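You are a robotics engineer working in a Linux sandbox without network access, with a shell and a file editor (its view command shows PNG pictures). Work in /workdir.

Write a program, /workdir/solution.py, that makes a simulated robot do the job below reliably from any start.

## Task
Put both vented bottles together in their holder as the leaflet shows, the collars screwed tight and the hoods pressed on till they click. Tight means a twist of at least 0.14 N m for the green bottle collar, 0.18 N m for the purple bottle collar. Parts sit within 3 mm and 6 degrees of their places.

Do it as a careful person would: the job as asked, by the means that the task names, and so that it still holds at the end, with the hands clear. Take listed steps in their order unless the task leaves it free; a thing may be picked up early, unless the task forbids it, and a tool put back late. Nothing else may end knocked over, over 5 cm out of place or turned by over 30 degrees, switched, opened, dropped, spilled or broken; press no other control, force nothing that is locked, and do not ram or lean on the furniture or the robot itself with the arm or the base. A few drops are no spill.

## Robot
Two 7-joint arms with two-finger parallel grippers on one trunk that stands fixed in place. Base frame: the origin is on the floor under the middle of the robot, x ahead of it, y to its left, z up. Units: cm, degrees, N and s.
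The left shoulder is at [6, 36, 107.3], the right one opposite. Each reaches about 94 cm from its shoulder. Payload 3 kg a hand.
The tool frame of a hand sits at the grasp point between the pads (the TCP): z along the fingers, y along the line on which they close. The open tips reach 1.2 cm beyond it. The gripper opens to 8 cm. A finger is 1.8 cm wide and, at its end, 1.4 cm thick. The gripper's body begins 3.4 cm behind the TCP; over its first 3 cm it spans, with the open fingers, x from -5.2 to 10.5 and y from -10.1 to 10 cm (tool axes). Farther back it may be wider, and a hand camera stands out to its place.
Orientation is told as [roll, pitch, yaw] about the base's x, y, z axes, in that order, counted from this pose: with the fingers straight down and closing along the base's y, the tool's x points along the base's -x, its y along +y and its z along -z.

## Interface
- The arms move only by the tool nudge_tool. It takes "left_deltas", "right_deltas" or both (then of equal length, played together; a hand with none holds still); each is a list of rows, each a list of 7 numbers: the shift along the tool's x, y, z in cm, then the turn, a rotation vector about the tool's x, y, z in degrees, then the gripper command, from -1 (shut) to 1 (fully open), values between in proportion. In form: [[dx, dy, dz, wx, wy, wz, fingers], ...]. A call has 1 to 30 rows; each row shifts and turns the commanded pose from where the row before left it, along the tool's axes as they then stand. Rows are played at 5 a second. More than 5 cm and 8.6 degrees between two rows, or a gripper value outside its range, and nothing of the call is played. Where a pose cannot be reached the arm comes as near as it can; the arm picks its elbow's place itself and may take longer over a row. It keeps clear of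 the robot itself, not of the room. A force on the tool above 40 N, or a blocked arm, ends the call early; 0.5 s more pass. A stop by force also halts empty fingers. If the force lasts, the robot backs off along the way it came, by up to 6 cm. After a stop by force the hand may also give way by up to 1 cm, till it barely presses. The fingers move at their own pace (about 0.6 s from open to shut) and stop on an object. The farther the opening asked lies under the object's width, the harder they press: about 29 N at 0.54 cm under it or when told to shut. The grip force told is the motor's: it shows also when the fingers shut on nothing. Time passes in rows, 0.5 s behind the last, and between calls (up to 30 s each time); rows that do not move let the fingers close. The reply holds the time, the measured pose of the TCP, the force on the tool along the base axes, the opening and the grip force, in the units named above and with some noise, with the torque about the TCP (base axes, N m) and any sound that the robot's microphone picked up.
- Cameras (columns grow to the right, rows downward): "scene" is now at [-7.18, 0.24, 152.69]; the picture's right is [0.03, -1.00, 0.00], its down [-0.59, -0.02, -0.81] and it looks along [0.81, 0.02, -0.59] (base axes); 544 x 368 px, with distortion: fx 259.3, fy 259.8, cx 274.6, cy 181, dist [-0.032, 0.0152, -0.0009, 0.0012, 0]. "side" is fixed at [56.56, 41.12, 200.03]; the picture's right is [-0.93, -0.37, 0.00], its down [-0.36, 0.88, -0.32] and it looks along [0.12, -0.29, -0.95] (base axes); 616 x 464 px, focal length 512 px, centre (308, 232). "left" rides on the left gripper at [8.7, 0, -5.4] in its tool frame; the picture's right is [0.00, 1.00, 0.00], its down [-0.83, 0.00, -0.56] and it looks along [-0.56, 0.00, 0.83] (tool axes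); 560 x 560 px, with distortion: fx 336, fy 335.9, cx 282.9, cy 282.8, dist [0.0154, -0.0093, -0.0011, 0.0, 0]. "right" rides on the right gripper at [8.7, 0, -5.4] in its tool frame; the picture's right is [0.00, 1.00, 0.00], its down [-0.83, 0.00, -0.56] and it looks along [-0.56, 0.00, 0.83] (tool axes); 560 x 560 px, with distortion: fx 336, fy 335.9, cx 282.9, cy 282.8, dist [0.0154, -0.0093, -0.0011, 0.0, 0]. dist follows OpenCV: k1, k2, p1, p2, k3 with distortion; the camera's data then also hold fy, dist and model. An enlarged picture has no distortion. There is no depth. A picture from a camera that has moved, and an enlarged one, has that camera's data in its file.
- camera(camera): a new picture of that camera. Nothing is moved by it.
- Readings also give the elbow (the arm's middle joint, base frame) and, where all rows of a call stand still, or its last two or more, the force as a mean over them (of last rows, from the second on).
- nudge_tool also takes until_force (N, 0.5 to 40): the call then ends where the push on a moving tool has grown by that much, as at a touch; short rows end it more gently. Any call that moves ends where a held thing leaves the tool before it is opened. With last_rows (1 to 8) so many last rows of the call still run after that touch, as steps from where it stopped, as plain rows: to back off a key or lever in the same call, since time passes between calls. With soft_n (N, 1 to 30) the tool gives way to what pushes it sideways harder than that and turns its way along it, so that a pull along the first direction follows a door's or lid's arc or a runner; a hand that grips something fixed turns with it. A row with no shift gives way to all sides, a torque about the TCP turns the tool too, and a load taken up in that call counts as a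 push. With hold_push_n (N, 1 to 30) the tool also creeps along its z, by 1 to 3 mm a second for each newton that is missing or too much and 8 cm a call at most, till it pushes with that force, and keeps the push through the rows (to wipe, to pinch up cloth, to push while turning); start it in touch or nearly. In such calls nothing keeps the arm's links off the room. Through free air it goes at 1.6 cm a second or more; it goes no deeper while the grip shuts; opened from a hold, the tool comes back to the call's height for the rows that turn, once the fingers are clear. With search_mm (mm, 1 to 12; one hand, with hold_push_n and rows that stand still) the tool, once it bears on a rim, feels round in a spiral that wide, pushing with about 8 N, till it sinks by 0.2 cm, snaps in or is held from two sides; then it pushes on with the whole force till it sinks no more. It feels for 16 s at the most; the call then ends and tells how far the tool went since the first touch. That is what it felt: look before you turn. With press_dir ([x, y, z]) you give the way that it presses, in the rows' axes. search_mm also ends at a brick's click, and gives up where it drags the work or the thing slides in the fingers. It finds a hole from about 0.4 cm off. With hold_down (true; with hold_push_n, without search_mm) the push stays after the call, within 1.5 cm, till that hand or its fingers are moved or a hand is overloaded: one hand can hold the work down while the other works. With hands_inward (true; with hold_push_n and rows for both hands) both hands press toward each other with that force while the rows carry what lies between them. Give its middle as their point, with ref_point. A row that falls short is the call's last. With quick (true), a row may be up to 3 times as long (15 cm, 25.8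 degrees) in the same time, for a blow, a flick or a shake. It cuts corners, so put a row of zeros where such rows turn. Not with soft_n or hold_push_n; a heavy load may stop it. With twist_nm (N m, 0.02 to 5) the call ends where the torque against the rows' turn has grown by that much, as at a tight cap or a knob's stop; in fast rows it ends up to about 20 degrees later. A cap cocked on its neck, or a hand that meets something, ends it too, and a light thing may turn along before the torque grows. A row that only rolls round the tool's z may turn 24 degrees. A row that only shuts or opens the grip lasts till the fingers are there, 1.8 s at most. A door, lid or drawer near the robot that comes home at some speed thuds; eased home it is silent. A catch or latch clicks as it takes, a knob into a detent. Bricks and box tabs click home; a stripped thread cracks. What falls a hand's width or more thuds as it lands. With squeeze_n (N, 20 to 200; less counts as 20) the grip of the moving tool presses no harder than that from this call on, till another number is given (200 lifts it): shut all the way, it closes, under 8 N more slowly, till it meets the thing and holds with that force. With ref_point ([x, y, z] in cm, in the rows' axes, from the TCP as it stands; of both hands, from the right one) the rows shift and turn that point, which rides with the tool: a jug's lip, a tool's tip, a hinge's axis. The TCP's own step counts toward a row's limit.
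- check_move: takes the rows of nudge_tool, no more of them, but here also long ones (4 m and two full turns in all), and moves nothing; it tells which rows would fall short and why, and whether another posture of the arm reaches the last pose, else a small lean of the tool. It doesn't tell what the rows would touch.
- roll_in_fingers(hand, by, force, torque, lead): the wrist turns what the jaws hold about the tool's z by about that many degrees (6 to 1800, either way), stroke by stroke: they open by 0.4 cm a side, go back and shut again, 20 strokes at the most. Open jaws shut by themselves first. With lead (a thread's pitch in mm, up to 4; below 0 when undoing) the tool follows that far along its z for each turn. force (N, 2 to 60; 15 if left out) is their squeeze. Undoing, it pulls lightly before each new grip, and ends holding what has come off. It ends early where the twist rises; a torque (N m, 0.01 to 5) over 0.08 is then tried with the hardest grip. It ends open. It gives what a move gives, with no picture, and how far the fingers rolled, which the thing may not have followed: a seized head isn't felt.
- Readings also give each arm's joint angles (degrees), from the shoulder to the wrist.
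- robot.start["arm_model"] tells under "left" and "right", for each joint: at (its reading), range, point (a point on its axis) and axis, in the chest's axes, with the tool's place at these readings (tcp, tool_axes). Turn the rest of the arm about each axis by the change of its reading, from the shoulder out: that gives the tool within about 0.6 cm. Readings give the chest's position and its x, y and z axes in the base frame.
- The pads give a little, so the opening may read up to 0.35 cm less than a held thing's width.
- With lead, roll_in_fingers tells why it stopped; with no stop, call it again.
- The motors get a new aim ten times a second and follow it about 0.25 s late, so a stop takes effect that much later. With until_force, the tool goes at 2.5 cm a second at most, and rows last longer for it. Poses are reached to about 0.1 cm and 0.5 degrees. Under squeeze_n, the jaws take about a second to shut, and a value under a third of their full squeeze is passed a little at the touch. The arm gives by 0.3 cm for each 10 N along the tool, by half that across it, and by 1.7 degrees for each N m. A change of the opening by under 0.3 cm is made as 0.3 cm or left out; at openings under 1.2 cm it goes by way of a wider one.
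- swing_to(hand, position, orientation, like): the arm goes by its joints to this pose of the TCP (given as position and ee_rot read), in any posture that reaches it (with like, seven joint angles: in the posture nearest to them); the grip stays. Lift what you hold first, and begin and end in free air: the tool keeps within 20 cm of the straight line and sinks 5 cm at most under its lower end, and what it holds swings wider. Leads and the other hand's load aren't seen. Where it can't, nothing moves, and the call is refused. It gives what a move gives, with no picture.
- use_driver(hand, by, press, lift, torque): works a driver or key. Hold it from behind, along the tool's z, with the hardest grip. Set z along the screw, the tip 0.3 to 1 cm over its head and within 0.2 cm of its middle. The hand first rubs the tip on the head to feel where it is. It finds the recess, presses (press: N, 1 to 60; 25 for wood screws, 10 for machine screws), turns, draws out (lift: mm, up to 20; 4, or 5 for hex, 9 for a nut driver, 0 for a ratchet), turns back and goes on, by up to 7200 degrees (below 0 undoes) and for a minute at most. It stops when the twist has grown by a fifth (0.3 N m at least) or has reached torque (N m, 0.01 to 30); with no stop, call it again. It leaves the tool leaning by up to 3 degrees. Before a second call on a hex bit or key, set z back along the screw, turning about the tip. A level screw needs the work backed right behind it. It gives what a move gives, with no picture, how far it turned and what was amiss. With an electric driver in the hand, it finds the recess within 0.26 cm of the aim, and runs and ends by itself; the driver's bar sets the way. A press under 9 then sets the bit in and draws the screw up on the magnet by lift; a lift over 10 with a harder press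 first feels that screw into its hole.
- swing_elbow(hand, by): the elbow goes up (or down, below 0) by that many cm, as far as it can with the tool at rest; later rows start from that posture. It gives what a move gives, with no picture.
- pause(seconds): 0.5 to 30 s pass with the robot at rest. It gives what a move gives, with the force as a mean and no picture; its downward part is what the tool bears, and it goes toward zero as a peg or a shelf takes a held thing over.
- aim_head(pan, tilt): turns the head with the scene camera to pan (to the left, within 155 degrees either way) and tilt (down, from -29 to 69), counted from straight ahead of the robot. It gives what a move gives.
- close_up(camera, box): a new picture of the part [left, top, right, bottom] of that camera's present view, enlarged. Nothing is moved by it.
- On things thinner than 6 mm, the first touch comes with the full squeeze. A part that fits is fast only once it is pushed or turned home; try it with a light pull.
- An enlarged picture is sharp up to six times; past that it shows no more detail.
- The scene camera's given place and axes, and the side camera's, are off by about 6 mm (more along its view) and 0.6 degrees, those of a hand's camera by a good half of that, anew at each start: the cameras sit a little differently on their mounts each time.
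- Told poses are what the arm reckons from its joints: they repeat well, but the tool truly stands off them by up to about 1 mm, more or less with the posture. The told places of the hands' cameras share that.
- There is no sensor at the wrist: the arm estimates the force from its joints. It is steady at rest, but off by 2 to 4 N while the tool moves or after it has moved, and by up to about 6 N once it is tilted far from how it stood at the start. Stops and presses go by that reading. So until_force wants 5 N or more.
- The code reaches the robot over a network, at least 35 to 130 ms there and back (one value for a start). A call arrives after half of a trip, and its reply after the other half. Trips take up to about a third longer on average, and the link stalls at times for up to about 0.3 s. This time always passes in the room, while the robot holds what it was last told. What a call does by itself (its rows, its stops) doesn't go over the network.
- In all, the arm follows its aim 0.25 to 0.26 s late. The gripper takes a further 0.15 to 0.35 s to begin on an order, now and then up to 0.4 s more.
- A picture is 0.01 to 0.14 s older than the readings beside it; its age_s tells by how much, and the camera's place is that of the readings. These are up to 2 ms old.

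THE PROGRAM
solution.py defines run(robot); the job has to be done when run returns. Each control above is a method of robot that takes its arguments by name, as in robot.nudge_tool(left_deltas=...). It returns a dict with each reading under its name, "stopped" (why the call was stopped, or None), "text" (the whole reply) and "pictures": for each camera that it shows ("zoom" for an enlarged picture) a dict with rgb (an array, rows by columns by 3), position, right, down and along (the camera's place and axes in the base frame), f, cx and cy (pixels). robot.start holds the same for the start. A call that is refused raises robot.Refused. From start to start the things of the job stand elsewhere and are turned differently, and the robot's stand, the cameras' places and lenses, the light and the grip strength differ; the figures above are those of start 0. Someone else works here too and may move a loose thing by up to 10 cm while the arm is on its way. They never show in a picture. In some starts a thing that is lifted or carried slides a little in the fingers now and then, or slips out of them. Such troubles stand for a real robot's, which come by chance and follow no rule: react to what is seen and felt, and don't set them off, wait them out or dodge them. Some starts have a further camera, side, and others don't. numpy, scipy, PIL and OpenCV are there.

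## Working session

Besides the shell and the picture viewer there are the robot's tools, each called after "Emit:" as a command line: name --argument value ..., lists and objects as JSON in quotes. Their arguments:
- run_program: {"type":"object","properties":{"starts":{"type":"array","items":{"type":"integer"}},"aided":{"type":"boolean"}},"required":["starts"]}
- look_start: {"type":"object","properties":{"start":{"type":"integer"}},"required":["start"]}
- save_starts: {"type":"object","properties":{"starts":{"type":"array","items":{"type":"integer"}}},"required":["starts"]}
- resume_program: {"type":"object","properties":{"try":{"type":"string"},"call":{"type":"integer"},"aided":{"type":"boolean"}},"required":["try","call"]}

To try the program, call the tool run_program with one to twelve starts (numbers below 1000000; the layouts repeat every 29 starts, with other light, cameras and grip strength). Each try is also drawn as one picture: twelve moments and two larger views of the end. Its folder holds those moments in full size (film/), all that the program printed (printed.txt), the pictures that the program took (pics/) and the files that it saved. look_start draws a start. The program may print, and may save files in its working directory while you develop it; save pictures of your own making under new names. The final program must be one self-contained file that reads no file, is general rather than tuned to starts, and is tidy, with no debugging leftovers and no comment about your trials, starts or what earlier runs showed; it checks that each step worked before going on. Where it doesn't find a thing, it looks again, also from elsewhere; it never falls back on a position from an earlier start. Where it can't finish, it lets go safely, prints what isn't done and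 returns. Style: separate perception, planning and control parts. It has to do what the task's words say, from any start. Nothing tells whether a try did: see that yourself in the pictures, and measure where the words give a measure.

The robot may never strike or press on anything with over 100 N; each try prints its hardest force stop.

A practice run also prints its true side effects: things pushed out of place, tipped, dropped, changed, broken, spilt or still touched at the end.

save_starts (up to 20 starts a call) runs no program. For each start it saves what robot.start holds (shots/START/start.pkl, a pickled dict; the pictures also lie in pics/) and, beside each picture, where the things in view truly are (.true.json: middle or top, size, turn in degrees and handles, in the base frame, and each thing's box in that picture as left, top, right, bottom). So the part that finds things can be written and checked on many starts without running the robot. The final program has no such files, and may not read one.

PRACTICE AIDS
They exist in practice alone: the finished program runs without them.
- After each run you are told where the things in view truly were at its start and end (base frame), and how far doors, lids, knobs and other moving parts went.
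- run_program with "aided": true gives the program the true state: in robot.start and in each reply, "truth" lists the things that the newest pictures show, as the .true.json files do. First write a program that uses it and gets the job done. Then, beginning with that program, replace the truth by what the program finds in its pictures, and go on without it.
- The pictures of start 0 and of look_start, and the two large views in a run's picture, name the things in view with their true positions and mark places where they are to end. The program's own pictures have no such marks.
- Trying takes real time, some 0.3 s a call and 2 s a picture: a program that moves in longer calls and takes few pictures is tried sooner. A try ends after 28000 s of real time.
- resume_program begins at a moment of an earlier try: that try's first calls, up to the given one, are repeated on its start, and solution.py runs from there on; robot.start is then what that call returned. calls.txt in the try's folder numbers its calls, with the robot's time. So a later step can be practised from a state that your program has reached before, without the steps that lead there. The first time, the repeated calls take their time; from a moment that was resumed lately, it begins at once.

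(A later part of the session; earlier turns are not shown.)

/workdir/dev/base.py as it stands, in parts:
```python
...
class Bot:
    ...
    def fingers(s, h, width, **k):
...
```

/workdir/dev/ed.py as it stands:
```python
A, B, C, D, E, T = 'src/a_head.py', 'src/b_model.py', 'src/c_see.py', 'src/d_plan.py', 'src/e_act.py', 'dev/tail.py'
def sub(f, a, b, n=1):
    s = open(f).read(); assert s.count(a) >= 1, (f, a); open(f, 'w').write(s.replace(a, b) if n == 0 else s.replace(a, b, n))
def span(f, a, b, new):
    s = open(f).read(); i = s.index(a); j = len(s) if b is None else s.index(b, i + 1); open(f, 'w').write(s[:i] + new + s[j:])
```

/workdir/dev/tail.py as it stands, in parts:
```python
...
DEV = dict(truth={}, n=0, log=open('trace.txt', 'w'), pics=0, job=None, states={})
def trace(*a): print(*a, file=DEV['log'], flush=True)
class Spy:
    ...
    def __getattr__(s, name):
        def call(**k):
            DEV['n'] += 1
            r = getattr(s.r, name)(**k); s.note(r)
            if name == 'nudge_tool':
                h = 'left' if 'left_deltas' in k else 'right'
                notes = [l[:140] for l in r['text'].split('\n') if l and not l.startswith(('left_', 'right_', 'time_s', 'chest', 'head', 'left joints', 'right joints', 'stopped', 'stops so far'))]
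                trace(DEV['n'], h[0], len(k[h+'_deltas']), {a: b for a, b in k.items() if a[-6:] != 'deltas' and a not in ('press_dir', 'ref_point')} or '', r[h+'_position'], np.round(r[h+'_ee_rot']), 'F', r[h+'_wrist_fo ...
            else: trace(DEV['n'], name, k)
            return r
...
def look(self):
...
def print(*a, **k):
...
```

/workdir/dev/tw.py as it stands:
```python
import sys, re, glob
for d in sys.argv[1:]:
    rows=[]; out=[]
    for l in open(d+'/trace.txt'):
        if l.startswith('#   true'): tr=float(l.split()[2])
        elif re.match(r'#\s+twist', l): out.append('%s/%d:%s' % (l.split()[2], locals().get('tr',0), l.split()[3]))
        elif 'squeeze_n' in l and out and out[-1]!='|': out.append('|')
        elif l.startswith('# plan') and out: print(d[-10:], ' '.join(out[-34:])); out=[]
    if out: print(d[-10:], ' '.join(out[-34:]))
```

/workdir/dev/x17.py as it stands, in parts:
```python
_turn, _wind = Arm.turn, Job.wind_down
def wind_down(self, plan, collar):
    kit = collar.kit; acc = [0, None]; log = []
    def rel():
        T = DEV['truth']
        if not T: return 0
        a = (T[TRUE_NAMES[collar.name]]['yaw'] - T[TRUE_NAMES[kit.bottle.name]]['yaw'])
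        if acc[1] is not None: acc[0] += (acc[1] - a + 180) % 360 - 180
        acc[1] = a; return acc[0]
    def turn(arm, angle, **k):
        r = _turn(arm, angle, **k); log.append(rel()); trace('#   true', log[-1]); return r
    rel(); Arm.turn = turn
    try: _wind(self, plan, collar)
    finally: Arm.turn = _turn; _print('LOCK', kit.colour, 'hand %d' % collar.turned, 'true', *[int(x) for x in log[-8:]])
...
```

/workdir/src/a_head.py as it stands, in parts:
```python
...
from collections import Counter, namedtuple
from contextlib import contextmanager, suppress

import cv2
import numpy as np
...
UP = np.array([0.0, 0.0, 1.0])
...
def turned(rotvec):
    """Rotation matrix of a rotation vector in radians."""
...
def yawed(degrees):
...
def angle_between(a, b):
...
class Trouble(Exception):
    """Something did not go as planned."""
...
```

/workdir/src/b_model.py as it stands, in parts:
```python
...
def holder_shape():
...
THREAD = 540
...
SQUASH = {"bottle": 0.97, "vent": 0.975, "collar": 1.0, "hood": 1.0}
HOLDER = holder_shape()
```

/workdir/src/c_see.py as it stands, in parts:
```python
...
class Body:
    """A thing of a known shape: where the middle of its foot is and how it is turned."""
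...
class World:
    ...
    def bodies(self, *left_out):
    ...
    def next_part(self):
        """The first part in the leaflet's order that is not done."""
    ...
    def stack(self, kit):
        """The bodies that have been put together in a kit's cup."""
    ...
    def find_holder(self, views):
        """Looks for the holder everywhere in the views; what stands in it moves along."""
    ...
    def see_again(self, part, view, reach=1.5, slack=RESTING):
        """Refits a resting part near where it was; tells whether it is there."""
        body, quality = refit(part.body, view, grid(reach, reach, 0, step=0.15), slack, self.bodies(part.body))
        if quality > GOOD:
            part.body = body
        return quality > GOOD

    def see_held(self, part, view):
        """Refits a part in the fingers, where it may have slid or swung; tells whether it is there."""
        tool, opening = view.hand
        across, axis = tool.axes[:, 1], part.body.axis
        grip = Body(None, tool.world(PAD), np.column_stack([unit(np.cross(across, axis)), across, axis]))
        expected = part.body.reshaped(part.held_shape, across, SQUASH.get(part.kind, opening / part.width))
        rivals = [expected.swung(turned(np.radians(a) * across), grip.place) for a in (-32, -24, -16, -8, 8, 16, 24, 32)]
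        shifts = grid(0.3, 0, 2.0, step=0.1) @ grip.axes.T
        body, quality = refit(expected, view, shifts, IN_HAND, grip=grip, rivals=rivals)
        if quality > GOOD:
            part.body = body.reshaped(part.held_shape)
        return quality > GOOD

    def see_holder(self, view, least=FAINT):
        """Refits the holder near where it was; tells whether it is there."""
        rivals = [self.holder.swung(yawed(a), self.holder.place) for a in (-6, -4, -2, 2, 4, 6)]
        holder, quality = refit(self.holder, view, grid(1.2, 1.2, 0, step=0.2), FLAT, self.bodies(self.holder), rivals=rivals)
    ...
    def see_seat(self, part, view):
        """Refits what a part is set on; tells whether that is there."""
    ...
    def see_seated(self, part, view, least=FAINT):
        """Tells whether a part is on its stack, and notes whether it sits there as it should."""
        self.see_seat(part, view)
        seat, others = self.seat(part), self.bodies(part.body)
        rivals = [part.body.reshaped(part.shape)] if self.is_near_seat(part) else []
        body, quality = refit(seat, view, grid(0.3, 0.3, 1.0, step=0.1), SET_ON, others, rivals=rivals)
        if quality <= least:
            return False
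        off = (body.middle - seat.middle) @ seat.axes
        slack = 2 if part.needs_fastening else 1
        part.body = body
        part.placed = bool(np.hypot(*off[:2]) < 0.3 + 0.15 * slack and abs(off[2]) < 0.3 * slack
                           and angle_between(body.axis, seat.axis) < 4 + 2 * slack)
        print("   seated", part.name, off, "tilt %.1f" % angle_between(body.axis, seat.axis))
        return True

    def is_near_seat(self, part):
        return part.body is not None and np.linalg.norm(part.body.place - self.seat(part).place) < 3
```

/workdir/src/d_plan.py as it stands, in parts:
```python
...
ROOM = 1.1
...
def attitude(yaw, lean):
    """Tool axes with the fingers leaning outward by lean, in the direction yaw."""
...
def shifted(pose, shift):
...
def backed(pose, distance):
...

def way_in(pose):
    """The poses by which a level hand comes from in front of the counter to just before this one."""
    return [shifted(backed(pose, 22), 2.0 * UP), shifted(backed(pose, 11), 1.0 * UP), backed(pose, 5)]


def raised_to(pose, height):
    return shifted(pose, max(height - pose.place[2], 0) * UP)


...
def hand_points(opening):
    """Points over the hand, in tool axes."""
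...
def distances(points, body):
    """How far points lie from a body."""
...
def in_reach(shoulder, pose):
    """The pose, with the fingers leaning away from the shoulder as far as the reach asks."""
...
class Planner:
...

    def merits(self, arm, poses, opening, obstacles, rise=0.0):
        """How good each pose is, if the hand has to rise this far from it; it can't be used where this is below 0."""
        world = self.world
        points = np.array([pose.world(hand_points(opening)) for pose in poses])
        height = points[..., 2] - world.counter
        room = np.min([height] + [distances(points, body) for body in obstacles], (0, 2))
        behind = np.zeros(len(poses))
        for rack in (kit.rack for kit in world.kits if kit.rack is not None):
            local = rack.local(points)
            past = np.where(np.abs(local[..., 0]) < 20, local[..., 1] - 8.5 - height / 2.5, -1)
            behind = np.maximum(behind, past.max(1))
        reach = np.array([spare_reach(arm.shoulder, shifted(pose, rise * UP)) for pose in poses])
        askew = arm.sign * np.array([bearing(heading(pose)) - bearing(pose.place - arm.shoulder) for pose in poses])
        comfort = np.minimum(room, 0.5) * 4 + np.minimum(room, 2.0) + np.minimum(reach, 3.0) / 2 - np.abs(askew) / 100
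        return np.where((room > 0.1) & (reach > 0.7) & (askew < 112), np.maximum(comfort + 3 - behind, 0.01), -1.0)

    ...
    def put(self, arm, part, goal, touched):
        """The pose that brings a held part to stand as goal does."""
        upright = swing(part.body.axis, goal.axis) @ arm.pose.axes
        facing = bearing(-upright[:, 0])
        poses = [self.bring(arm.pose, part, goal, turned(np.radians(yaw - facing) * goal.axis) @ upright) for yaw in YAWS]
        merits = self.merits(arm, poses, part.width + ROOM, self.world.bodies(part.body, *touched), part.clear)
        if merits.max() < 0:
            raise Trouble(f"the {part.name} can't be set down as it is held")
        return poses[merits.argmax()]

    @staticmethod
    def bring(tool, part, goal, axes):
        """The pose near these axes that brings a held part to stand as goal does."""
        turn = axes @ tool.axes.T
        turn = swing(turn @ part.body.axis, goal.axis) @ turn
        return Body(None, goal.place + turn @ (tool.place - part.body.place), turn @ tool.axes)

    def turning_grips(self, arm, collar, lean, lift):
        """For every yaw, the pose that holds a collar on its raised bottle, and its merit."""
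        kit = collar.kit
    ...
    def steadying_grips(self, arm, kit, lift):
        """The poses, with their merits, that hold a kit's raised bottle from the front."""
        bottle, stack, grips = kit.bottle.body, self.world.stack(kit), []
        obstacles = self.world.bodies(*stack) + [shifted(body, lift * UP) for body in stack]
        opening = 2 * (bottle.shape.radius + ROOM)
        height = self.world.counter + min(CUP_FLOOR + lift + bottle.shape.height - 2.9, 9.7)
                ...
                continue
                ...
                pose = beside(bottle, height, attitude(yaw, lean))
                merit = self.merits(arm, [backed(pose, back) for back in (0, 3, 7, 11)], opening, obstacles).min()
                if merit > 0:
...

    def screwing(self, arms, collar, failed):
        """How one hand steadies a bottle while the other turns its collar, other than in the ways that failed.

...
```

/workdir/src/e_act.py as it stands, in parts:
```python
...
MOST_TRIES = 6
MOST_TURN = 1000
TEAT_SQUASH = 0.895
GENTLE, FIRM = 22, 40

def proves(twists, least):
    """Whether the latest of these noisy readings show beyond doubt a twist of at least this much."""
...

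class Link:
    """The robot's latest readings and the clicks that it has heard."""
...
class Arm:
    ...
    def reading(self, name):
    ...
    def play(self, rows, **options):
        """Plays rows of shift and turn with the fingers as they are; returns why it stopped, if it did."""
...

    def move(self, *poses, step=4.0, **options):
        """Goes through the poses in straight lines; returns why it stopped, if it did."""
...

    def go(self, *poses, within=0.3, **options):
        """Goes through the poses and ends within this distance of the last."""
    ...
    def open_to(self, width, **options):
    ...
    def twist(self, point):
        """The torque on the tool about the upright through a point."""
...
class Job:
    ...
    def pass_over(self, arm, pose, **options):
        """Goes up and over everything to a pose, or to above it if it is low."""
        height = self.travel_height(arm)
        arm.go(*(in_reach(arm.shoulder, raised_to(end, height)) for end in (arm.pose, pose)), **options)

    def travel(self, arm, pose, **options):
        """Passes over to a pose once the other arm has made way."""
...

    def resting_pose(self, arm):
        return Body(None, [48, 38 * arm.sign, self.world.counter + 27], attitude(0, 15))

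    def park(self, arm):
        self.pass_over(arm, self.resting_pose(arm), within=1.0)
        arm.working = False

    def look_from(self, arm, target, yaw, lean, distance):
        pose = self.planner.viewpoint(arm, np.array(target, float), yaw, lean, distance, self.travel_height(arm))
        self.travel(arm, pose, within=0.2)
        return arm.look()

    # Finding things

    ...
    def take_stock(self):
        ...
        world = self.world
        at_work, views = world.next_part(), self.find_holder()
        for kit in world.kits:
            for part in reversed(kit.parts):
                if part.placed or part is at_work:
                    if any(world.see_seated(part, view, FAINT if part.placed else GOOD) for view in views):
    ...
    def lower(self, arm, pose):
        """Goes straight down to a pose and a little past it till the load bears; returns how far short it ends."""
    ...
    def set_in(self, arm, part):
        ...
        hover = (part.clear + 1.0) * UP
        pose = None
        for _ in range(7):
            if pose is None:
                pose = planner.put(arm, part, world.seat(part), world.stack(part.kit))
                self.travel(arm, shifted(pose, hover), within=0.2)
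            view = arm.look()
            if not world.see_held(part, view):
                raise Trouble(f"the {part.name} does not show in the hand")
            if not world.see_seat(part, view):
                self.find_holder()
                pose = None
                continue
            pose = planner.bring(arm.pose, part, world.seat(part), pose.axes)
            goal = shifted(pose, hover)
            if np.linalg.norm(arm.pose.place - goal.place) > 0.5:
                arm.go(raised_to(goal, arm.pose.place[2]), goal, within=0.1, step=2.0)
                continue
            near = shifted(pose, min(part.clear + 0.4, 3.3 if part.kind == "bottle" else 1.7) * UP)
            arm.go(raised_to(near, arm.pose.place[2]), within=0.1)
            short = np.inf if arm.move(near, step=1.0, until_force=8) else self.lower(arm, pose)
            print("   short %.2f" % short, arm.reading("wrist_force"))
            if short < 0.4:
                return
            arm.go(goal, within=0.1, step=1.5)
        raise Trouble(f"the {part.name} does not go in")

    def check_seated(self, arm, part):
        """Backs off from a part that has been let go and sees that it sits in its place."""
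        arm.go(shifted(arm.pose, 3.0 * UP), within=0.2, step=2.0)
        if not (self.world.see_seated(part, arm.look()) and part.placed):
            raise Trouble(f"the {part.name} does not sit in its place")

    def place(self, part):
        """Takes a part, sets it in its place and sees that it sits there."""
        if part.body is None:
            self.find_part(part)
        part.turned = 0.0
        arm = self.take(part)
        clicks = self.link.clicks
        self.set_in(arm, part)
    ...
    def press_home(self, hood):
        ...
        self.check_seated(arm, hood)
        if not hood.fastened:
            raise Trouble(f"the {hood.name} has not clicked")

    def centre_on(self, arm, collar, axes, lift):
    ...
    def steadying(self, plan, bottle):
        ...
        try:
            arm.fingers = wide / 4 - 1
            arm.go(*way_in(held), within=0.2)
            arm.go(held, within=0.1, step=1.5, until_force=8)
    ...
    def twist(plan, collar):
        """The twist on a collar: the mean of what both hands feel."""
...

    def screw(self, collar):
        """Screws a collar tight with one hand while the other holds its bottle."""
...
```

```bash
cd /workdir && cp -r src dev/src_046 && python - <<'EOF'
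exec(open('dev/ed.py').read())
sub(A, "from contextlib import contextmanager, suppress\n", "from contextlib import contextmanager, suppress\nfrom itertools import pairwise\n")
# ---- planning
span(D, "def way_in(pose):", "def raised_to", '''def stepped(poses, step):
    """The straight ways between poses, cut into steps of at most this length and 8 degrees."""
    way = [poses[0]]
    for first, last in pairwise(poses):
        shift, turn = last.place - first.place, Rotation.from_matrix(first.axes.T @ last.axes).as_rotvec()
        count = int(max(np.linalg.norm(shift) / step, np.degrees(np.linalg.norm(turn)) / 8)) + 1
        way += [Body(None, first.place + share * shift, first.axes @ turned(share * turn))
                for share in np.arange(1, count + 1) / count]
    return way


def rows_along(poses):
    """The shifts and turns, in the tool's axes, that lead from each pose to the next."""
    return [[*((last.place - first.place) @ first.axes),
             *Rotation.from_matrix(first.axes.T @ last.axes).as_rotvec(degrees=True)] for first, last in pairwise(poses)]


''')
span(D, "    def merits(self", "        behind = np.zeros", '''    def resting_pose(self, arm):
        return Body(None, [48, 38 * arm.sign, self.world.counter + 27], attitude(0, 15))

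    def room(self, points, obstacles):
        """For each set of points, how far it keeps from the counter and the obstacles."""
        return np.min([points[..., 2] - self.world.counter] + [distances(points, body) for body in obstacles], (0, 2))

    def merits(self, arm, poses, opening, obstacles, rise=0.0):
        """How good each pose is, if the hand has to rise this far from it; it can't be used where this is below 0."""
        world = self.world
        points = np.array([pose.world(hand_points(opening)) for pose in poses])
        height, room = points[..., 2] - world.counter, self.room(points, obstacles)
''')
sub(D, "for back in (0, 3, 7, 11)]", "for back in (0, 3, 6, 9)]")
sub(D, "    def screwing(self", '''    def ways_in(self, arm, held, opening):
        """The clear ways by which a level hand comes from its resting pose to just before this one."""
        near, hand = shifted(backed(held, 9), 0.7 * UP), hand_points(opening)
        for length, aside in ((18, 40), (18, 60), (18, 20), (18, 0), (12, 60)):
            outer = shifted(near, length * yawed(-aside * arm.sign) @ [-1, 0, 0.05])
            way = [self.resting_pose(arm), outer, near]
            points = np.array([pose.world(hand) for pose in stepped(way, 2.5)])
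            if self.room(points, self.world.bodies()).min() > 0.3:
                yield [*way, backed(held, 5)]

    def screwing(self''')
# ---- control
span(E, "def proves(", "class Link", '''def proves(twists, least, noise):
    """Whether the latest of these noisy readings show a twist of at least this much."""
    return any(np.mean(twists[-count:]) > least + noise / count ** 0.5 for count in range(1, len(twists) + 1))


''')
span(E, "    def move(self, *poses", "    def go(self", '''    def can_follow(self, poses):
        """Whether the arm can go through the poses, with the other arm where it is."""
        rows = [[*map(float, row), self.fingers] for row in rows_along([self.pose, *poses])]
        return "fall short" not in self.link.robot.check_move(**{f"{self.side}_deltas": rows})["text"]

    def move(self, *poses, step=4.0, **options):
        """Goes through the poses in straight lines, leaning on the way as its reach asks; returns why it stopped."""
        way = [self.pose, *(in_reach(self.shoulder, pose) for pose in poses[:-1]), poses[-1]]
        rows = rows_along(stepped(way, step))
        for first in range(0, len(rows), 30):
            stopped = self.play(rows[first:first + 30], **options)
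            if stopped:
                return stopped
        return None

''')
sub(E, '''        arm.go(*(in_reach(arm.shoulder, raised_to(end, height)) for end in (arm.pose, pose)), **options)''',
 '''        arm.go(raised_to(arm.pose, height), in_reach(arm.shoulder, raised_to(pose, height)), **options)''')
span(E, "    def resting_pose(self, arm):", "    def park", "")
sub(E, "self.pass_over(arm, self.resting_pose(arm), within=1.0)", "self.pass_over(arm, self.planner.resting_pose(arm), within=1.0)")
span(E, "        at_work, views = world.next_part()", "            for part in reversed", '''        at_work, views = world.next_part(), self.find_holder()
        for kit in world.kits:
            world.square_up(kit)
''')
span(E, "        pose = None\n        for _ in range(7):", "    def check_seated", '''        pose = None
        for _ in range(7):
            if pose is None:
                pose, tried_at = planner.put(arm, part, world.seat(part), world.stack(part.kit)), None
                self.travel(arm, shifted(pose, hover), within=0.2)
            view = arm.look()
            if not world.see_held(part, view):
                raise Trouble(f"the {part.name} does not show in the hand")
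            seen = world.see_seat(part, view)
            if part.needs_fastening and tried_at is not None:
                if not seen or np.linalg.norm(world.seat(part).place - tried_at) > 0.6:
                    # The part has caught on its bottle and lifted it.
                    self.lower(arm, pose)
                    world.square_up(part.kit)
                    return
            if not seen:
                self.find_holder()
                pose = None
                continue
            pose = planner.bring(arm.pose, part, world.seat(part), pose.axes)
            goal = shifted(pose, hover)
            if np.linalg.norm(arm.pose.place - goal.place) > 0.5:
                arm.go(raised_to(goal, arm.pose.place[2]), goal, within=0.1, step=2.0)
            elif self.seats(arm, part, pose):
                return
            else:
                tried_at = world.seat(part).place
                arm.go(goal, within=0.1, step=1.5)
        raise Trouble(f"the {part.name} does not go in")

    def seats(self, arm, part, pose):
        """Lowers a held part to the pose that seats it; tells whether it got there, if only by sliding in the fingers."""
        near = shifted(pose, min(part.clear + 0.4, 3.3 if part.kind == "bottle" else 1.7) * UP)
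        arm.go(raised_to(near, arm.pose.place[2]), within=0.1)
        short = np.inf if arm.move(near, step=1.0, until_force=8) else self.lower(arm, pose)
        print("   short %.2f" % short, arm.reading("wrist_force"))
        return short < 0.4 or self.world.see_held(part, arm.look()) and self.world.sits(part)

''')
sub(E, '''        if not hood.fastened:
            raise''', '''        if not hood.fastened:
            hood.placed = False
            raise''')
span(E, "        try:\n            arm.fingers = wide / 4 - 1", "    @staticmethod\n    def twist", '''        ways = list(self.planner.ways_in(arm, held, wide))
        way = next((way for way in ways if arm.can_follow([*way, held])), None)
        if way is None:
            raise Trouble(f"the {arm.side} hand finds no way to the {bottle.name}")
        try:
            arm.fingers = wide / 4 - 1
            arm.go(*way, within=0.2)
            arm.go(held, within=0.1, step=1.5, until_force=8)
            arm.open_to(0, squeeze_n=FIRM)
            if abs(arm.opening - 2 * bottle.shape.radius) > 0.6:
                raise Trouble(f"the fingers did not shut on the {bottle.name}")
            yield
        finally:
            arm.open_to(wide)
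            exits = [way_back(other, arm.pose, held) for other in (way, *ways)]
            arm.go(*next(filter(arm.can_follow, exits), exits[0]), within=1.0, step=3.0)

''')
sub(D, "def raised_to", '''def way_back(way, pose, goal):
    """The way back out from a pose on a way in to a goal."""
    gone = np.linalg.norm(pose.place - goal.place)
    return [passed for passed in way[:0:-1] if np.linalg.norm(passed.place - goal.place) > gone] + [way[0]]


def raised_to''')
span(E, "    def wind_down(self", "    def screw(self", '''    def runs_up(self, plan, collar, idle):
        """Turns a gripped collar on in small steps for one stroke at most; tells whether the twist rose to tight."""
        twists, noise = [], 0.35 if collar.turned < LONGEST_THREAD else 0.15
        for _ in range(plan.angle // 2):
            collar.turned += plan.turner.turn(2)
            twists.append(self.twist(plan, collar) - idle)
            print("   twist %d %.2f" % (collar.turned, twists[-1]))
            if proves(twists, collar.kit.tight, noise):
                return True
        return False

    def wind_down(self, plan, collar):
        """Turns a collar down its thread, quickly at first, till it proves tight in three fresh grips running."""
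        arm, start = plan.turner, plan.turner.pose
        idle, proofs, most = [], 0, max(collar.turned, LONGEST_THREAD) + 150
        while proofs < 3:
            if collar.turned > most:
                raise Trouble(f"the {collar.name} does not get tight")
            arm.open_to(collar.width + ROOM)
            arm.go(start, within=0.15, step=2.0)
            idle.append(self.twist(plan, collar))
            to_run = THREAD - 15 - collar.turned
            arm.open_to(0, squeeze_n=GENTLE if to_run > 5 else FIRM)
            if abs(arm.opening - collar.width) > 0.5:
                raise Trouble(f"the fingers did not shut on the {collar.name}")
            if to_run > 5:
                collar.turned += arm.turn(min(plan.angle, to_run), sink=0.15, twist_nm=0.45)
            else:
                proofs = proofs + 1 if self.runs_up(plan, collar, np.median(idle)) and collar.turned > THREAD else 0

''')
sub(E, "MOST_TURN = 1000\n", "LONGEST_THREAD = 720\n")
# ---- perception
span(C, "        off = (body.middle - seat.middle) @ seat.axes", "    def is_near_seat", '''        part.body = body
        part.placed = self.sits(part)
        return True

    def sits(self, part):
        """Whether a part was last seen in its place; one that has sat there is given twice the benefit of doubt."""
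        seat = self.seat(part)
        off = (part.body.middle - seat.middle) @ seat.axes
        misses = np.array([np.hypot(*off[:2]), max(off[2], -off[2] / 2), angle_between(part.body.axis, seat.axis)])
        print("   seated", part.name, off, "tilt %.1f" % misses[2])
        return bool(np.all(misses < np.multiply(SEATED[part.kind], 1 + part.placed)))

    def square_up(self, kit):
        """Takes a stack to stand true in its cup."""
        for part in kit.parts:
            if part.placed:
                part.body = self.seat(part)

''')
sub(B, "HOLDER = holder_shape()", '''HOLDER = holder_shape()

# How far aside, too high and askew a part may look and still count as in its place.
SEATED = {"bottle": (0.45, 0.3, 6), "vent": (0.45, 0.3, 6), "teat": (0.45, 0.35, 8),
          "collar": (1.0, 0.75, 10), "hood": (0.6, 0.6, 8)}''')
sub(T, "r[h+'_gripper_force'], 'STOP '", "r[h+'_gripper_force'], 'j', *[int(x) for x in r[h+'_joint angles']], 'STOP '")
sub(T, "else: trace(DEV['n'], name, k)", "else: trace(DEV['n'], name, r['text'][:150] if name == 'check_move' else k)")
EOF
dev/mk.sh dev/x17.py; grep -n "Lost" src/*.py; sed -n '/def in_reach/,/^class/p' src/d_plan.py
```

```text
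1906 solution.py
src/a_head.py:51:class Lost(Trouble):
src/e_act.py:111:                raise Lost(f"the {part.name} slipped out of the fingers")
def in_reach(shoulder, pose):
    """The pose, with the fingers leaning away from the shoulder as far as the reach asks."""
    pivot = unit(np.cross(pose.place - shoulder, UP))
    for lean in range(0, 31, 2):
        leaning = pose.swung(turned(np.radians(lean) * pivot), pose.place)
        if spare_reach(shoulder, leaning) > 0.7:
            break
    return leaning


class Planner:
```

Emit:
run_program --starts '[29,32,36,38,39,42]' --aided true

```text
start 29: the program ran to its end; ended at 846 s after 562 calls; force stops 0; side effects: none; picture: runs/049_start29/film.png
truly, at the start (base frame, cm): twin bottle holder middle [75.0, 1.8, 92.8], turned -65.0 degrees; tall vented bottle middle [76.0, 28.5, 98.1], turned -91.0 degrees; wide vent tube middle [76.6, 36.4, 98.1], turned 179.0 degrees; wide latex teat middle [68.4, 20.6, 93.4], turned 179.0 degrees; short vented bottle middle [78.7, -25.7, 96.6], turned -85.0 degrees; narrow vent tube middle [79.9, -33.6, 96.6], turned -175.0 degrees; narrow latex teat middle [70.5, -18.4, 93.4], turned -175.0 degrees; green bottle collar middle [75.9, 20.0, 92.5], turned 179.0 degrees; green teat hood middle [68.0, 28.6, 93.6], turned 179.0 degrees; purple bottle collar middle [77.9, -17.2, 92.5], turned -175.0 degrees; purple teat hood middle [70.7, -26.4, 93.6], turned -175.0 degrees; short bottle rack middle [74.6, -25.5, 94.7], turned -85.0 degrees; tall bottle rack middle [72.0, 28.0, 96.2], turned -91.0 degrees
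truly, at the end (base frame, cm): twin bottle holder middle [74.9, 1.8, 92.8], turned -65.0 degrees; tall vented bottle middle [72.7, 6.5, 98.5], turned -116.0 degrees; wide vent tube middle [72.7, 6.6, 101.0], turned 152.0 degrees; wide latex teat middle [72.7, 6.6, 107.5], turned 138.0 degrees; short vented bottle middle [77.1, -2.8, 97.0], turned -74.0 degrees; narrow vent tube middle [77.0, -2.8, 99.5], turned -147.0 degrees; narrow latex teat middle [77.1, -2.8, 104.5], turned -139.0 degrees; green bottle collar middle [72.7, 6.5, 105.2], turned -57.0 degrees; green teat hood middle [72.7, 6.5, 108.0], turned 159.0 degrees; purple bottle collar middle [77.1, -2.8, 102.2], turned 80.0 degrees; purple teat hood middle [77.1, -2.8, 105.0], turned -141.0 degrees; tall bottle rack middle [72.0, 28.0, 96.2], turned -91.0 degrees; short bottle rack middle [74.6, -25.5, 94.7], turned -85.0 degrees
plan left 25 turn 60 15 2.2
LOCK purple hand 553 true 546 548 550 552 552 553 552 553
plan right -10 turn 25 75 0.0
LOCK green hand 607 true 596 598 600 602 604 604 605 604
Both bottles are together.
calls 562 pics 82 real 1864 cpu 40

start 32: the program ran to its end; ended at 890 s after 606 calls; force stops 0; side effects: none; picture: runs/049_start32/film.png
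truly, at the start (base frame, cm): twin bottle holder middle [78.8, 1.6, 92.8], turned -74.0 degrees; tall vented bottle middle [74.9, 28.1, 98.1], turned -93.0 degrees; wide vent tube middle [75.8, 36.1, 98.1], turned 177.0 degrees; wide latex teat middle [67.1, 20.4, 93.4], turned 177.0 degrees; short vented bottle middle [80.2, -25.0, 96.6], turned -88.0 degrees; narrow vent tube middle [81.0, -33.0, 96.6], turned -178.0 degrees; narrow latex teat middle [72.4, -17.3, 93.4], turned -178.0 degrees; green bottle collar middle [74.5, 19.6, 92.5], turned 177.0 degrees; green teat hood middle [66.9, 28.4, 93.6], turned 177.0 degrees; purple bottle collar middle [79.8, -16.5, 92.5], turned -178.0 degrees; purple teat hood middle [72.2, -25.3, 93.6], turned -178.0 degrees; tall bottle rack middle [70.9, 27.8, 96.2], turned -93.0 degrees; short bottle rack middle [76.2, -24.7, 94.7], turned -88.0 degrees
truly, at the end (base frame, cm): twin bottle holder middle [78.9, 1.5, 92.8], turned -74.0 degrees; tall vented bottle middle [77.4, 6.6, 98.5], turned -125.0 degrees; wide vent tube middle [77.4, 6.6, 101.0], turned 138.0 degrees; wide latex teat middle [77.3, 6.5, 107.5], turned 151.0 degrees; short vented bottle middle [80.4, -3.5, 97.0], turned -77.0 degrees; narrow vent tube middle [80.4, -3.5, 99.5], turned -159.0 degrees; narrow latex teat middle [80.4, -3.6, 104.5], turned -139.0 degrees; green bottle collar middle [77.4, 6.6, 105.2], turned -67.0 degrees; green teat hood middle [77.4, 6.6, 108.0], turned 163.0 degrees; purple bottle collar middle [80.4, -3.5, 102.2], turned -22.0 degrees; purple teat hood middle [80.4, -3.5, 105.0], turned -154.0 degrees; tall bottle rack middle [70.9, 27.8, 96.2], turned -93.0 degrees; short bottle rack middle [76.2, -24.7, 94.7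], turned -88.0 degrees
plan left 20 turn 45 15 2.2
LOCK purple hand 597 true 569 570 569 570 570 570 570 570
plan right -15 turn 15 65 0.0
LOCK green hand 634 true 618 622 621 622 622 622 622 622
Both bottles are together.
calls 606 pics 82 real 2132 cpu 43

start 36: the program ran to its end; ended at 695 s after 458 calls; force stops 0; side effects: none; picture: runs/049_start36/film.png
truly, at the start (base frame, cm): twin bottle holder middle [76.6, 4.2, 92.8], turned -103.0 degrees; tall vented bottle middle [74.7, 30.8, 98.1], turned -90.0 degrees; wide vent tube middle [75.2, 38.8, 98.1], turned -180.0 degrees; wide latex teat middle [67.3, 22.8, 93.4], turned -180.0 degrees; short vented bottle middle [79.6, -21.9, 96.6], turned -83.0 degrees; narrow vent tube middle [81.0, -29.7, 96.6], turned -173.0 degrees; narrow latex teat middle [71.3, -14.8, 93.4], turned -173.0 degrees; green bottle collar middle [74.8, 22.3, 92.5], turned -180.0 degrees; green teat hood middle [66.7, 30.8, 93.6], turned -180.0 degrees; purple bottle collar middle [78.7, -13.4, 92.5], turned -173.0 degrees; purple teat hood middle [71.7, -22.8, 93.6], turned -173.0 degrees; tall bottle rack middle [70.7, 30.3, 96.2], turned -90.0 degrees; short bottle rack middle [75.6, -21.8, 94.7], turned -83.0 degrees; bottle leaflet middle [91.5, 38.5, 104.3], turned -90.0 degrees
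truly, at the end (base frame, cm): twin bottle holder middle [76.5, 4.3, 92.8], turned -103.0 degrees; tall vented bottle middle [77.7, 9.2, 98.5], turned -122.0 degrees; wide vent tube middle [77.7, 9.1, 101.0], turned 162.0 degrees; wide latex teat middle [77.7, 9.1, 107.5], turned 152.0 degrees; short vented bottle middle [75.5, -0.9, 97.0], turned -78.0 degrees; narrow vent tube middle [75.5, -0.9, 99.5], turned -152.0 degrees; narrow latex teat middle [75.4, -0.9, 104.5], turned -144.0 degrees; green bottle collar middle [77.7, 9.2, 105.3], turned 6.0 degrees; green teat hood middle [77.7, 9.2, 108.0], turned 170.0 degrees; purple bottle collar middle [75.5, -0.9, 102.2], turned 34.0 degrees; purple teat hood middle [75.5, -0.9, 105.0], turned -160.0 degrees; tall bottle rack middle [70.7, 30.3, 96.2], turned -90.0 degrees; short bottle rack middle [75.6, -21.8, 94.7], turned -83.0 degrees
plan left 20 turn 50 40 2.2
LOCK purple hand 575 true 565 567 569 569 569 569 569 570
plan right -15 turn 15 65 0.0
LOCK green hand 549 true 541 543 545 547 549 549 548 548
Both bottles are together.
calls 458 pics 82 real 1417 cpu 41

start 38: the program ran to its end; ended at 800 s after 541 calls; force stops 0; side effects: none; picture: runs/049_start38/film.png
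truly, at the start (base frame, cm): twin bottle holder middle [78.6, 2.8, 92.8], turned -99.0 degrees; tall vented bottle middle [76.5, 29.0, 98.1], turned -90.0 degrees; wide vent tube middle [77.0, 37.0, 98.1], turned 180.0 degrees; wide latex teat middle [69.0, 21.0, 93.4], turned 180.0 degrees; short vented bottle middle [79.8, -23.3, 96.6], turned -73.0 degrees; narrow vent tube middle [82.6, -30.9, 96.6], turned -163.0 degrees; narrow latex teat middle [70.3, -17.8, 93.4], turned -163.0 degrees; green bottle collar middle [76.5, 20.5, 92.5], turned 180.0 degrees; green teat hood middle [68.5, 29.0, 93.6], turned 180.0 degrees; purple bottle collar middle [77.4, -15.2, 92.5], turned -163.0 degrees; purple teat hood middle [72.2, -25.6, 93.6], turned -163.0 degrees; tall bottle rack middle [72.5, 28.5, 96.2], turned -90.0 degrees; short bottle rack middle [75.9, -24.0, 94.7], turned -73.0 degrees
truly, at the end (base frame, cm): twin bottle holder middle [78.6, 2.9, 92.8], turned -99.0 degrees; tall vented bottle middle [79.5, 8.0, 98.5], turned -121.0 degrees; wide vent tube middle [79.5, 8.0, 101.0], turned 165.0 degrees; wide latex teat middle [79.6, 8.1, 107.5], turned 174.0 degrees; short vented bottle middle [77.8, -2.3, 97.0], turned -60.0 degrees; narrow vent tube middle [77.9, -2.3, 99.5], turned -150.0 degrees; narrow latex teat middle [77.9, -2.3, 104.5], turned -163.0 degrees; green bottle collar middle [79.5, 8.0, 105.2], turned -97.0 degrees; green teat hood middle [79.5, 8.0, 108.0], turned 166.0 degrees; purple bottle collar middle [77.8, -2.3, 102.2], turned -74.0 degrees; purple teat hood middle [77.8, -2.3, 105.0], turned -147.0 degrees; tall bottle rack middle [72.5, 29.0, 96.2], turned -90.0 degrees; short bottle rack middle [75.9, -24.0, 94.7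], turned -73.0 degrees
plan left 20 turn 45 30 2.2
LOCK purple hand 615 true 603 605 607 609 610 610 611 610
plan right -15 turn 10 60 0.0
LOCK green hand 627 true 618 619 620 623 623 625 626 626
Both bottles are together.
calls 541 pics 82 real 2010 cpu 39

start 39: the program ran to its end; ended at 869 s after 582 calls; force stops 0; side effects: none; picture: runs/049_start39/film.png
truly, at the start (base frame, cm): twin bottle holder middle [71.3, -1.0, 92.8], turned -92.0 degrees; tall vented bottle middle [75.7, 27.6, 98.1], turned -89.0 degrees; wide vent tube middle [76.0, 35.6, 98.1], turned -179.0 degrees; wide latex teat middle [68.3, 19.5, 93.4], turned -179.0 degrees; short vented bottle middle [79.5, -27.6, 96.6], turned -97.0 degrees; narrow vent tube middle [79.0, -35.6, 96.6], turned 173.0 degrees; narrow latex teat middle [73.1, -18.7, 93.4], turned 173.0 degrees; green bottle collar middle [75.9, 19.1, 92.5], turned -179.0 degrees; green teat hood middle [67.7, 27.4, 93.6], turned -179.0 degrees; purple bottle collar middle [80.6, -19.2, 92.5], turned 173.0 degrees; purple teat hood middle [71.6, -26.6, 93.6], turned 173.0 degrees; tall bottle rack middle [71.7, 27.0, 96.2], turned -89.0 degrees; bottle leaflet middle [91.5, 38.5, 104.3], turned -90.0 degrees; short bottle rack middle [75.6, -26.6, 94.7], turned -97.0 degrees; puree pot middle [93.0, 5.0, 93.5], turned -90.0 degrees
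truly, at the end (base frame, cm): twin bottle holder middle [71.3, -1.0, 92.8], turned -92.0 degrees; tall vented bottle middle [71.4, 4.2, 98.5], turned -125.0 degrees; wide vent tube middle [71.5, 4.2, 101.0], turned 159.0 degrees; wide latex teat middle [71.5, 4.2, 107.5], turned 137.0 degrees; short vented bottle middle [71.0, -6.2, 97.0], turned -82.0 degrees; narrow vent tube middle [70.9, -6.2, 99.5], turned -168.0 degrees; narrow latex teat middle [70.9, -6.2, 104.5], turned 160.0 degrees; green bottle collar middle [71.4, 4.2, 105.3], turned -11.0 degrees; green teat hood middle [71.4, 4.2, 108.0], turned 167.0 degrees; purple bottle collar middle [71.0, -6.2, 102.2], turned -53.0 degrees; purple teat hood middle [71.0, -6.2, 105.0], turned -172.0 degrees; tall bottle rack middle [71.7, 27.0, 96.2], turned -89.0 degrees; short bottle rack middle [75.6, -26.6, 94.7], turned -97.0 degrees
Trouble: the green teat slipped out of the fingers
plan left 20 turn 45 15 0.0
LOCK purple hand 591 true 581 583 584 586 588 587 587 587
plan right -5 turn 30 75 0.0
LOCK green hand 565 true 555 556 558 560 561 561 561 561
Both bottles are together.
calls 582 pics 89 real 2009 cpu 45

start 42: the program ran to its end; ended at 746 s after 501 calls; force stops 0; side effects: none; picture: runs/049_start42/film.png
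truly, at the start (base frame, cm): twin bottle holder middle [70.3, 5.2, 92.8], turned -86.0 degrees; tall vented bottle middle [75.5, 32.1, 98.1], turned -89.0 degrees; wide vent tube middle [75.9, 40.1, 98.1], turned -179.0 degrees; wide latex teat middle [68.1, 24.0, 93.4], turned -179.0 degrees; short vented bottle middle [79.9, -25.0, 96.6], turned -82.0 degrees; narrow vent tube middle [81.5, -32.8, 96.6], turned -172.0 degrees; narrow latex teat middle [71.4, -18.1, 93.4], turned -172.0 degrees; green bottle collar middle [75.6, 23.6, 92.5], turned -179.0 degrees; green teat hood middle [67.5, 32.0, 93.6], turned -179.0 degrees; purple bottle collar middle [78.8, -16.5, 92.5], turned -172.0 degrees; purple teat hood middle [72.0, -26.1, 93.6], turned -172.0 degrees; tall bottle rack middle [71.5, 31.5, 96.2], turned -89.0 degrees; short bottle rack middle [75.9, -25.0, 94.7], turned -82.0 degrees; bottle leaflet middle [91.5, 38.5, 104.3], turned -90.0 degrees
truly, at the end (base frame, cm): twin bottle holder middle [70.3, 5.1, 92.8], turned -86.0 degrees; tall vented bottle middle [70.0, 10.2, 98.5], turned -122.0 degrees; wide vent tube middle [70.0, 10.2, 101.0], turned 150.0 degrees; wide latex teat middle [70.0, 10.3, 107.5], turned 136.0 degrees; short vented bottle middle [70.7, 0.0, 97.0], turned -69.0 degrees; narrow vent tube middle [70.7, 0.0, 99.5], turned -144.0 degrees; narrow latex teat middle [70.7, -0.1, 104.5], turned -148.0 degrees; green bottle collar middle [70.0, 10.2, 105.2], turned -64.0 degrees; green teat hood middle [70.0, 10.2, 108.0], turned 166.0 degrees; purple bottle collar middle [70.7, 0.0, 102.2], turned 3.0 degrees; purple teat hood middle [70.7, 0.0, 105.0], turned -154.0 degrees; tall bottle rack middle [71.5, 31.5, 96.2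], turned -89.0 degrees; short bottle rack middle [75.9, -25.0, 94.7], turned -82.0 degrees
plan right 55 turn 80 45 0.0
LOCK purple hand 602 true 587 588 590 592 594 596 597 597
plan right 5 turn 40 75 0.0
LOCK green hand 619 true 609 611 613 615 616 616 617 617
Trouble: the green hood has been moved
Both bottles are together.
calls 501 pics 88 real 1674 cpu 43
```

```bash
cd /workdir && python dev/tw.py runs/049_start{32,42,36} | cut -c1-520; grep -n -B14 -A28 "slipped out" runs/049_start39/trace.txt | cut -c1-230
```

```text
49_start32 543/545:0.00 544/546:0.22 546/547:0.22 549/551:0.30 551/552:0.03 553/555:-0.09 | 554/556:0.07 557/558:-0.05 559/560:-0.00 561/562:0.02 562/564:0.06 565/566:-0.11 567/568:-0.00 | 568/570:0.25 570/569:0.20 572/570:0.33 574/569:0.41 576/570:0.44 | 578/569:0.35 580/569:0.15 581/569:0.30 584/569:0.37 585/570:0.43 587/569:0.47 | 589/570:0.40 591/570:0.36 593/570:0.29 595/570:0.30 597/570:0.42 |
49_start32 579/581:0.07 581/583:-0.06 583/585:0.02 585/587:0.04 | 587/588:0.11 589/590:0.05 591/592:0.02 593/594:0.12 595/596:0.18 597/597:0.35 599/601:0.01 601/603:0.03 603/605:0.01 605/608:-0.09 607/610:-0.05 609/610:0.63 | 610/612:-0.00 612/614:0.01 615/614:0.03 616/614:0.47 618/616:0.01 620/618:0.01 622/618:0.43 625/622:-0.07 626/621:0.37 628/622:0.16 630/622:0.04 632/622:0.34 633/622:0.52 | 634/622:0.57 |
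49_start42 544/543:0.17 546/545:-0.02 548/546:0.33 550/546:0.33 552/549:0.35 554/549:0.35 556/552:0.31 558/553:0.30 | 560/555:0.12 562/558:0.13 564/560:0.08 566/564:0.13 568/565:0.06 570/567:0.07 572/569:0.07 574/571:0.03 576/573:0.04 578/575:0.14 580/577:0.08 582/579:0.07 584/581:0.03 586/583:0.03 588/585:0.16 590/587:0.06 592/588:0.02 594/590:-0.03 596/592:0.06 598/594:0.06 600/596:0.00 601/597:0.61 | 602/597:0.58 |
49_start42 564/567:-0.06 566/568:0.08 568/571:0.05 570/573:0.01 572/575:0.07 574/577:0.09 576/578:0.13 578/581:-0.00 580/583:-0.03 582/585:0.13 584/587:0.22 586/588:-0.01 588/590:0.10 590/593:0.17 592/595:0.00 594/597:0.15 596/598:0.11 598/600:0.30 | 600/602:0.44 602/604:0.44 | 603/605:0.34 605/607:0.16 607/609:0.19 609/611:0.11 611/613:0.17 613/615:0.10 615/616:0.49 617/616:0.31 | 618/617:0.47 619/617:0.70 |
49_start36 522/523:0.08 524/526:0.06 526/527:-0.06 528/529:-0.04 530/532:-0.16 532/535:-0.17 534/535:-0.08 536/538:0.04 538/539:0.11 540/541:0.09 542/543:0.02 544/545:0.08 546/547:0.17 548/549:0.04 550/551:0.04 552/553:0.05 554/555:0.05 556/557:0.13 558/559:-0.04 560/561:-0.08 | 562/563:-0.11 564/565:0.00 566/567:0.05 568/569:0.03 569/569:0.66 | 570/569:0.48 572/569:0.52 | 573/569:0.41 575/570:0.61 |
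49_start36 523/525:0.14 525/527:0.15 527/529:0.13 529/531:0.13 531/533:0.13 533/535:0.13 535/537:0.13 537/539:0.08 539/541:0.07 541/543:0.09 543/545:0.09 545/547:0.11 546/549:0.21 547/549:0.98 | 548/548:0.58 | 549/548:0.52 |
224-126 l 8 {'until_force': 10} [68.18, 19.37, 98.35] [  0. -20.  10.] F [0.0, 0.9, 0.9] Tz -0.05 w 4.38 0.1 j -29 22 47 115 -42 37 55 
225-127 camera {'camera': 'left'}
226-     see_again green teat True err [-0.   -0.11  0.07] tilt 0.1/0 q 0.88 0.1s
227-128 l 4 {'until_force': 10} [68.3, 19.37, 93.36] [  0. -20.  10.] F [0.7, 0.4, 0.6] Tz 0.07 w 4.38 0.0 j -25 27 42 116 -50 33 61 
228-129 camera {'camera': 'left'}
229-     see_again green teat True err [-0.02 -0.11  0.06] tilt 0.2/0 q 0.89 0.1s
230-130 l 1 {'squeeze_n': 200} [68.29, 19.36, 93.39] [  0. -20.  10.] F [0.8, 0.6, 0.0] Tz 0.1 w 2.91 8.0 j -25 27 42 116 -50 33 61 
231-131 l 2  [68.29, 19.37, 93.39] [  0. -20.  10.] F [0.1, 0.5, 0.7] Tz 0.1 w 2.49 13.9 j -25 27 43 116 -50 33 61 STOP stopped in row 1 (left hand): the held thing left the tool; the commanded pose is now the 
232-132 l 2  [68.29, 19.36, 93.38] [  0. -20.  10.] F [0.5, 0.2, 0.2] Tz 0.11 w 2.97 2.8 j -25 27 43 116 -50 33 61 
233-133 l 2  [68.29, 19.36, 93.38] [  0. -20.  10.] F [0.2, 0.3, 0.1] Tz 0.11 w 2.52 14.0 j -25 27 43 116 -50 33 61 STOP stopped in row 1 (left hand): the held thing left the tool; the commanded pose is now the 
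234-134 l 2  [68.29, 19.36, 93.39] [  0. -20.  10.] F [0.4, 0.4, 0.2] Tz 0.11 w 2.97 2.5 j -25 27 43 116 -50 33 61 
235-135 l 2  [68.29, 19.36, 93.38] [  0. -20.  10.] F [0.5, 0.2, 0.0] Tz 0.11 w 3.03 2.5 j -25 27 43 116 -50 33 61 
236-136 l 2  [68.29, 19.35, 95.37] [  0. -20.  10.] F [0.5, -0.2, -0.4] Tz 0.02 w 3.0 0.0 j -27 25 44 116 -47 34 58 
237-137 l 2  [68.29, 19.35, 95.37] [  0. -20.  10.] F [0.4, -0.2, -0.3] Tz 0.01 w 3.0 0.1 j -27 25 44 116 -47 34 58 
238:# Trouble: the green teat slipped out of the fingers
239-138 l 5  [68.25, 19.31, 109.62] [  0. -20.  10.] F [0.2, 0.5, 0.5] Tz 0.21 w 3.0 0.0 j -37 12 56 110 -27 46 43 
240-139 l 8  [63.76, -4.3, 114.18] [  0. -10.  15.] F [0.7, 1.7, 0.5] Tz 0.14 w 3.0 0.0 j 0 32 52 76 -34 79 67 
241-140 camera {'camera': 'left'}
242-141 l 7  [66.03, 3.5, 115.31] [ -0.  -5. -25.] F [-0.4, 0.7, 0.6] Tz 0.26 w 3.0 0.1 j -16 32 62 80 -30 79 19 
243-142 camera {'camera': 'left'}
244-     see_holder True err [-0.1  -0.02  0.05] tilt 0.0/0 q 0.72 0.1s
245-     see_stack True err [-0.05 -0.05  0.09] tilt 0.1/0 q 0.75 0.0s
246-#    seated purple teat [ 0.09 -0.01 -0.08] tilt 0.3
247-     see_seated purple teat True err [ 0.04 -0.05  0.01] tilt 0.3/0 yaw 167 bottle -78 z 102.5 q 0.90 0.1s
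248-     see_stack True err [-0.1 -0.1  0.1] tilt 0.3/0 q 0.80 0.0s
249-     see_seated green teat False err [ 0.08 -0.02  2.05] tilt 0.2/0 yaw 178 bottle -124 z 91.4 q 0.00 0.1s
250-     see_stack True err [-0.08 -0.07  0.08] tilt 0.0/0 q 0.75 0.0s
251-     see_seated green teat False err [ 0.08 -0.02  2.05] tilt 0.2/0 yaw 178 bottle -124 z 91.4 q 0.00 0.1s
252-     see_stack True err [-0.1  -0.1   0.09] tilt 0.3/0 q 0.80 0.0s
253-#    seated green vent [-0.04  0.04 -0.07] tilt 0.3
254-     see_seated green vent True err [-0.06 -0.06 -0.03] tilt 0.2/0 yaw 161 bottle -124 z 95.2 q 0.89 0.0s
255-143 l 7  [63.58, 23.78, 114.32] [  0. -10.  15.] F [0.7, -0.1, 0.1] Tz 0.03 w 3.0 0.0 j -54 0 68 110 -5 61 30 
256-144 camera {'camera': 'left'}
257-145 l 7  [66.06, 31.7, 115.31] [ -0.  -5. -25.] F [0.5, 0.1, -0.5] Tz 0.01 w 3.0 0.1 j -58 10 66 101 -8 69 -15 
258-146 camera {'camera': 'left'}
259-     find_standing purple collar 0.00  q 0.74 0.0s
260-     find_standing purple hood 0.09  q 0.00 0.1s
261-     find_standing green teat 0.84 err [ 0.05 -0.07  0.07] tilt 0.0/0 q 0.15 0.2s
262-     find_standing green collar 0.88 err [-0.04  0.04  0.01] tilt 0.0/0 q 0.09 0.2s
263-     find_standing green hood 0.76 err [-0.11 -0.01  0.04] tilt 0.0/0 q 0.06 0.2s
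264-147 l 6  [64.98, 18.76, 109.51] [  0. -20.  10.] F [1.4, 0.9, 0.6] Tz 0.1 w 4.41 0.1 j -45 5 65 117 -20 44 41 
265-148 camera {'camera': 'left'}
266-     see_again green teat True err [ 0.02 -0.12  0.1 ] tilt 0.1/0 q 0.84 0.0s
```

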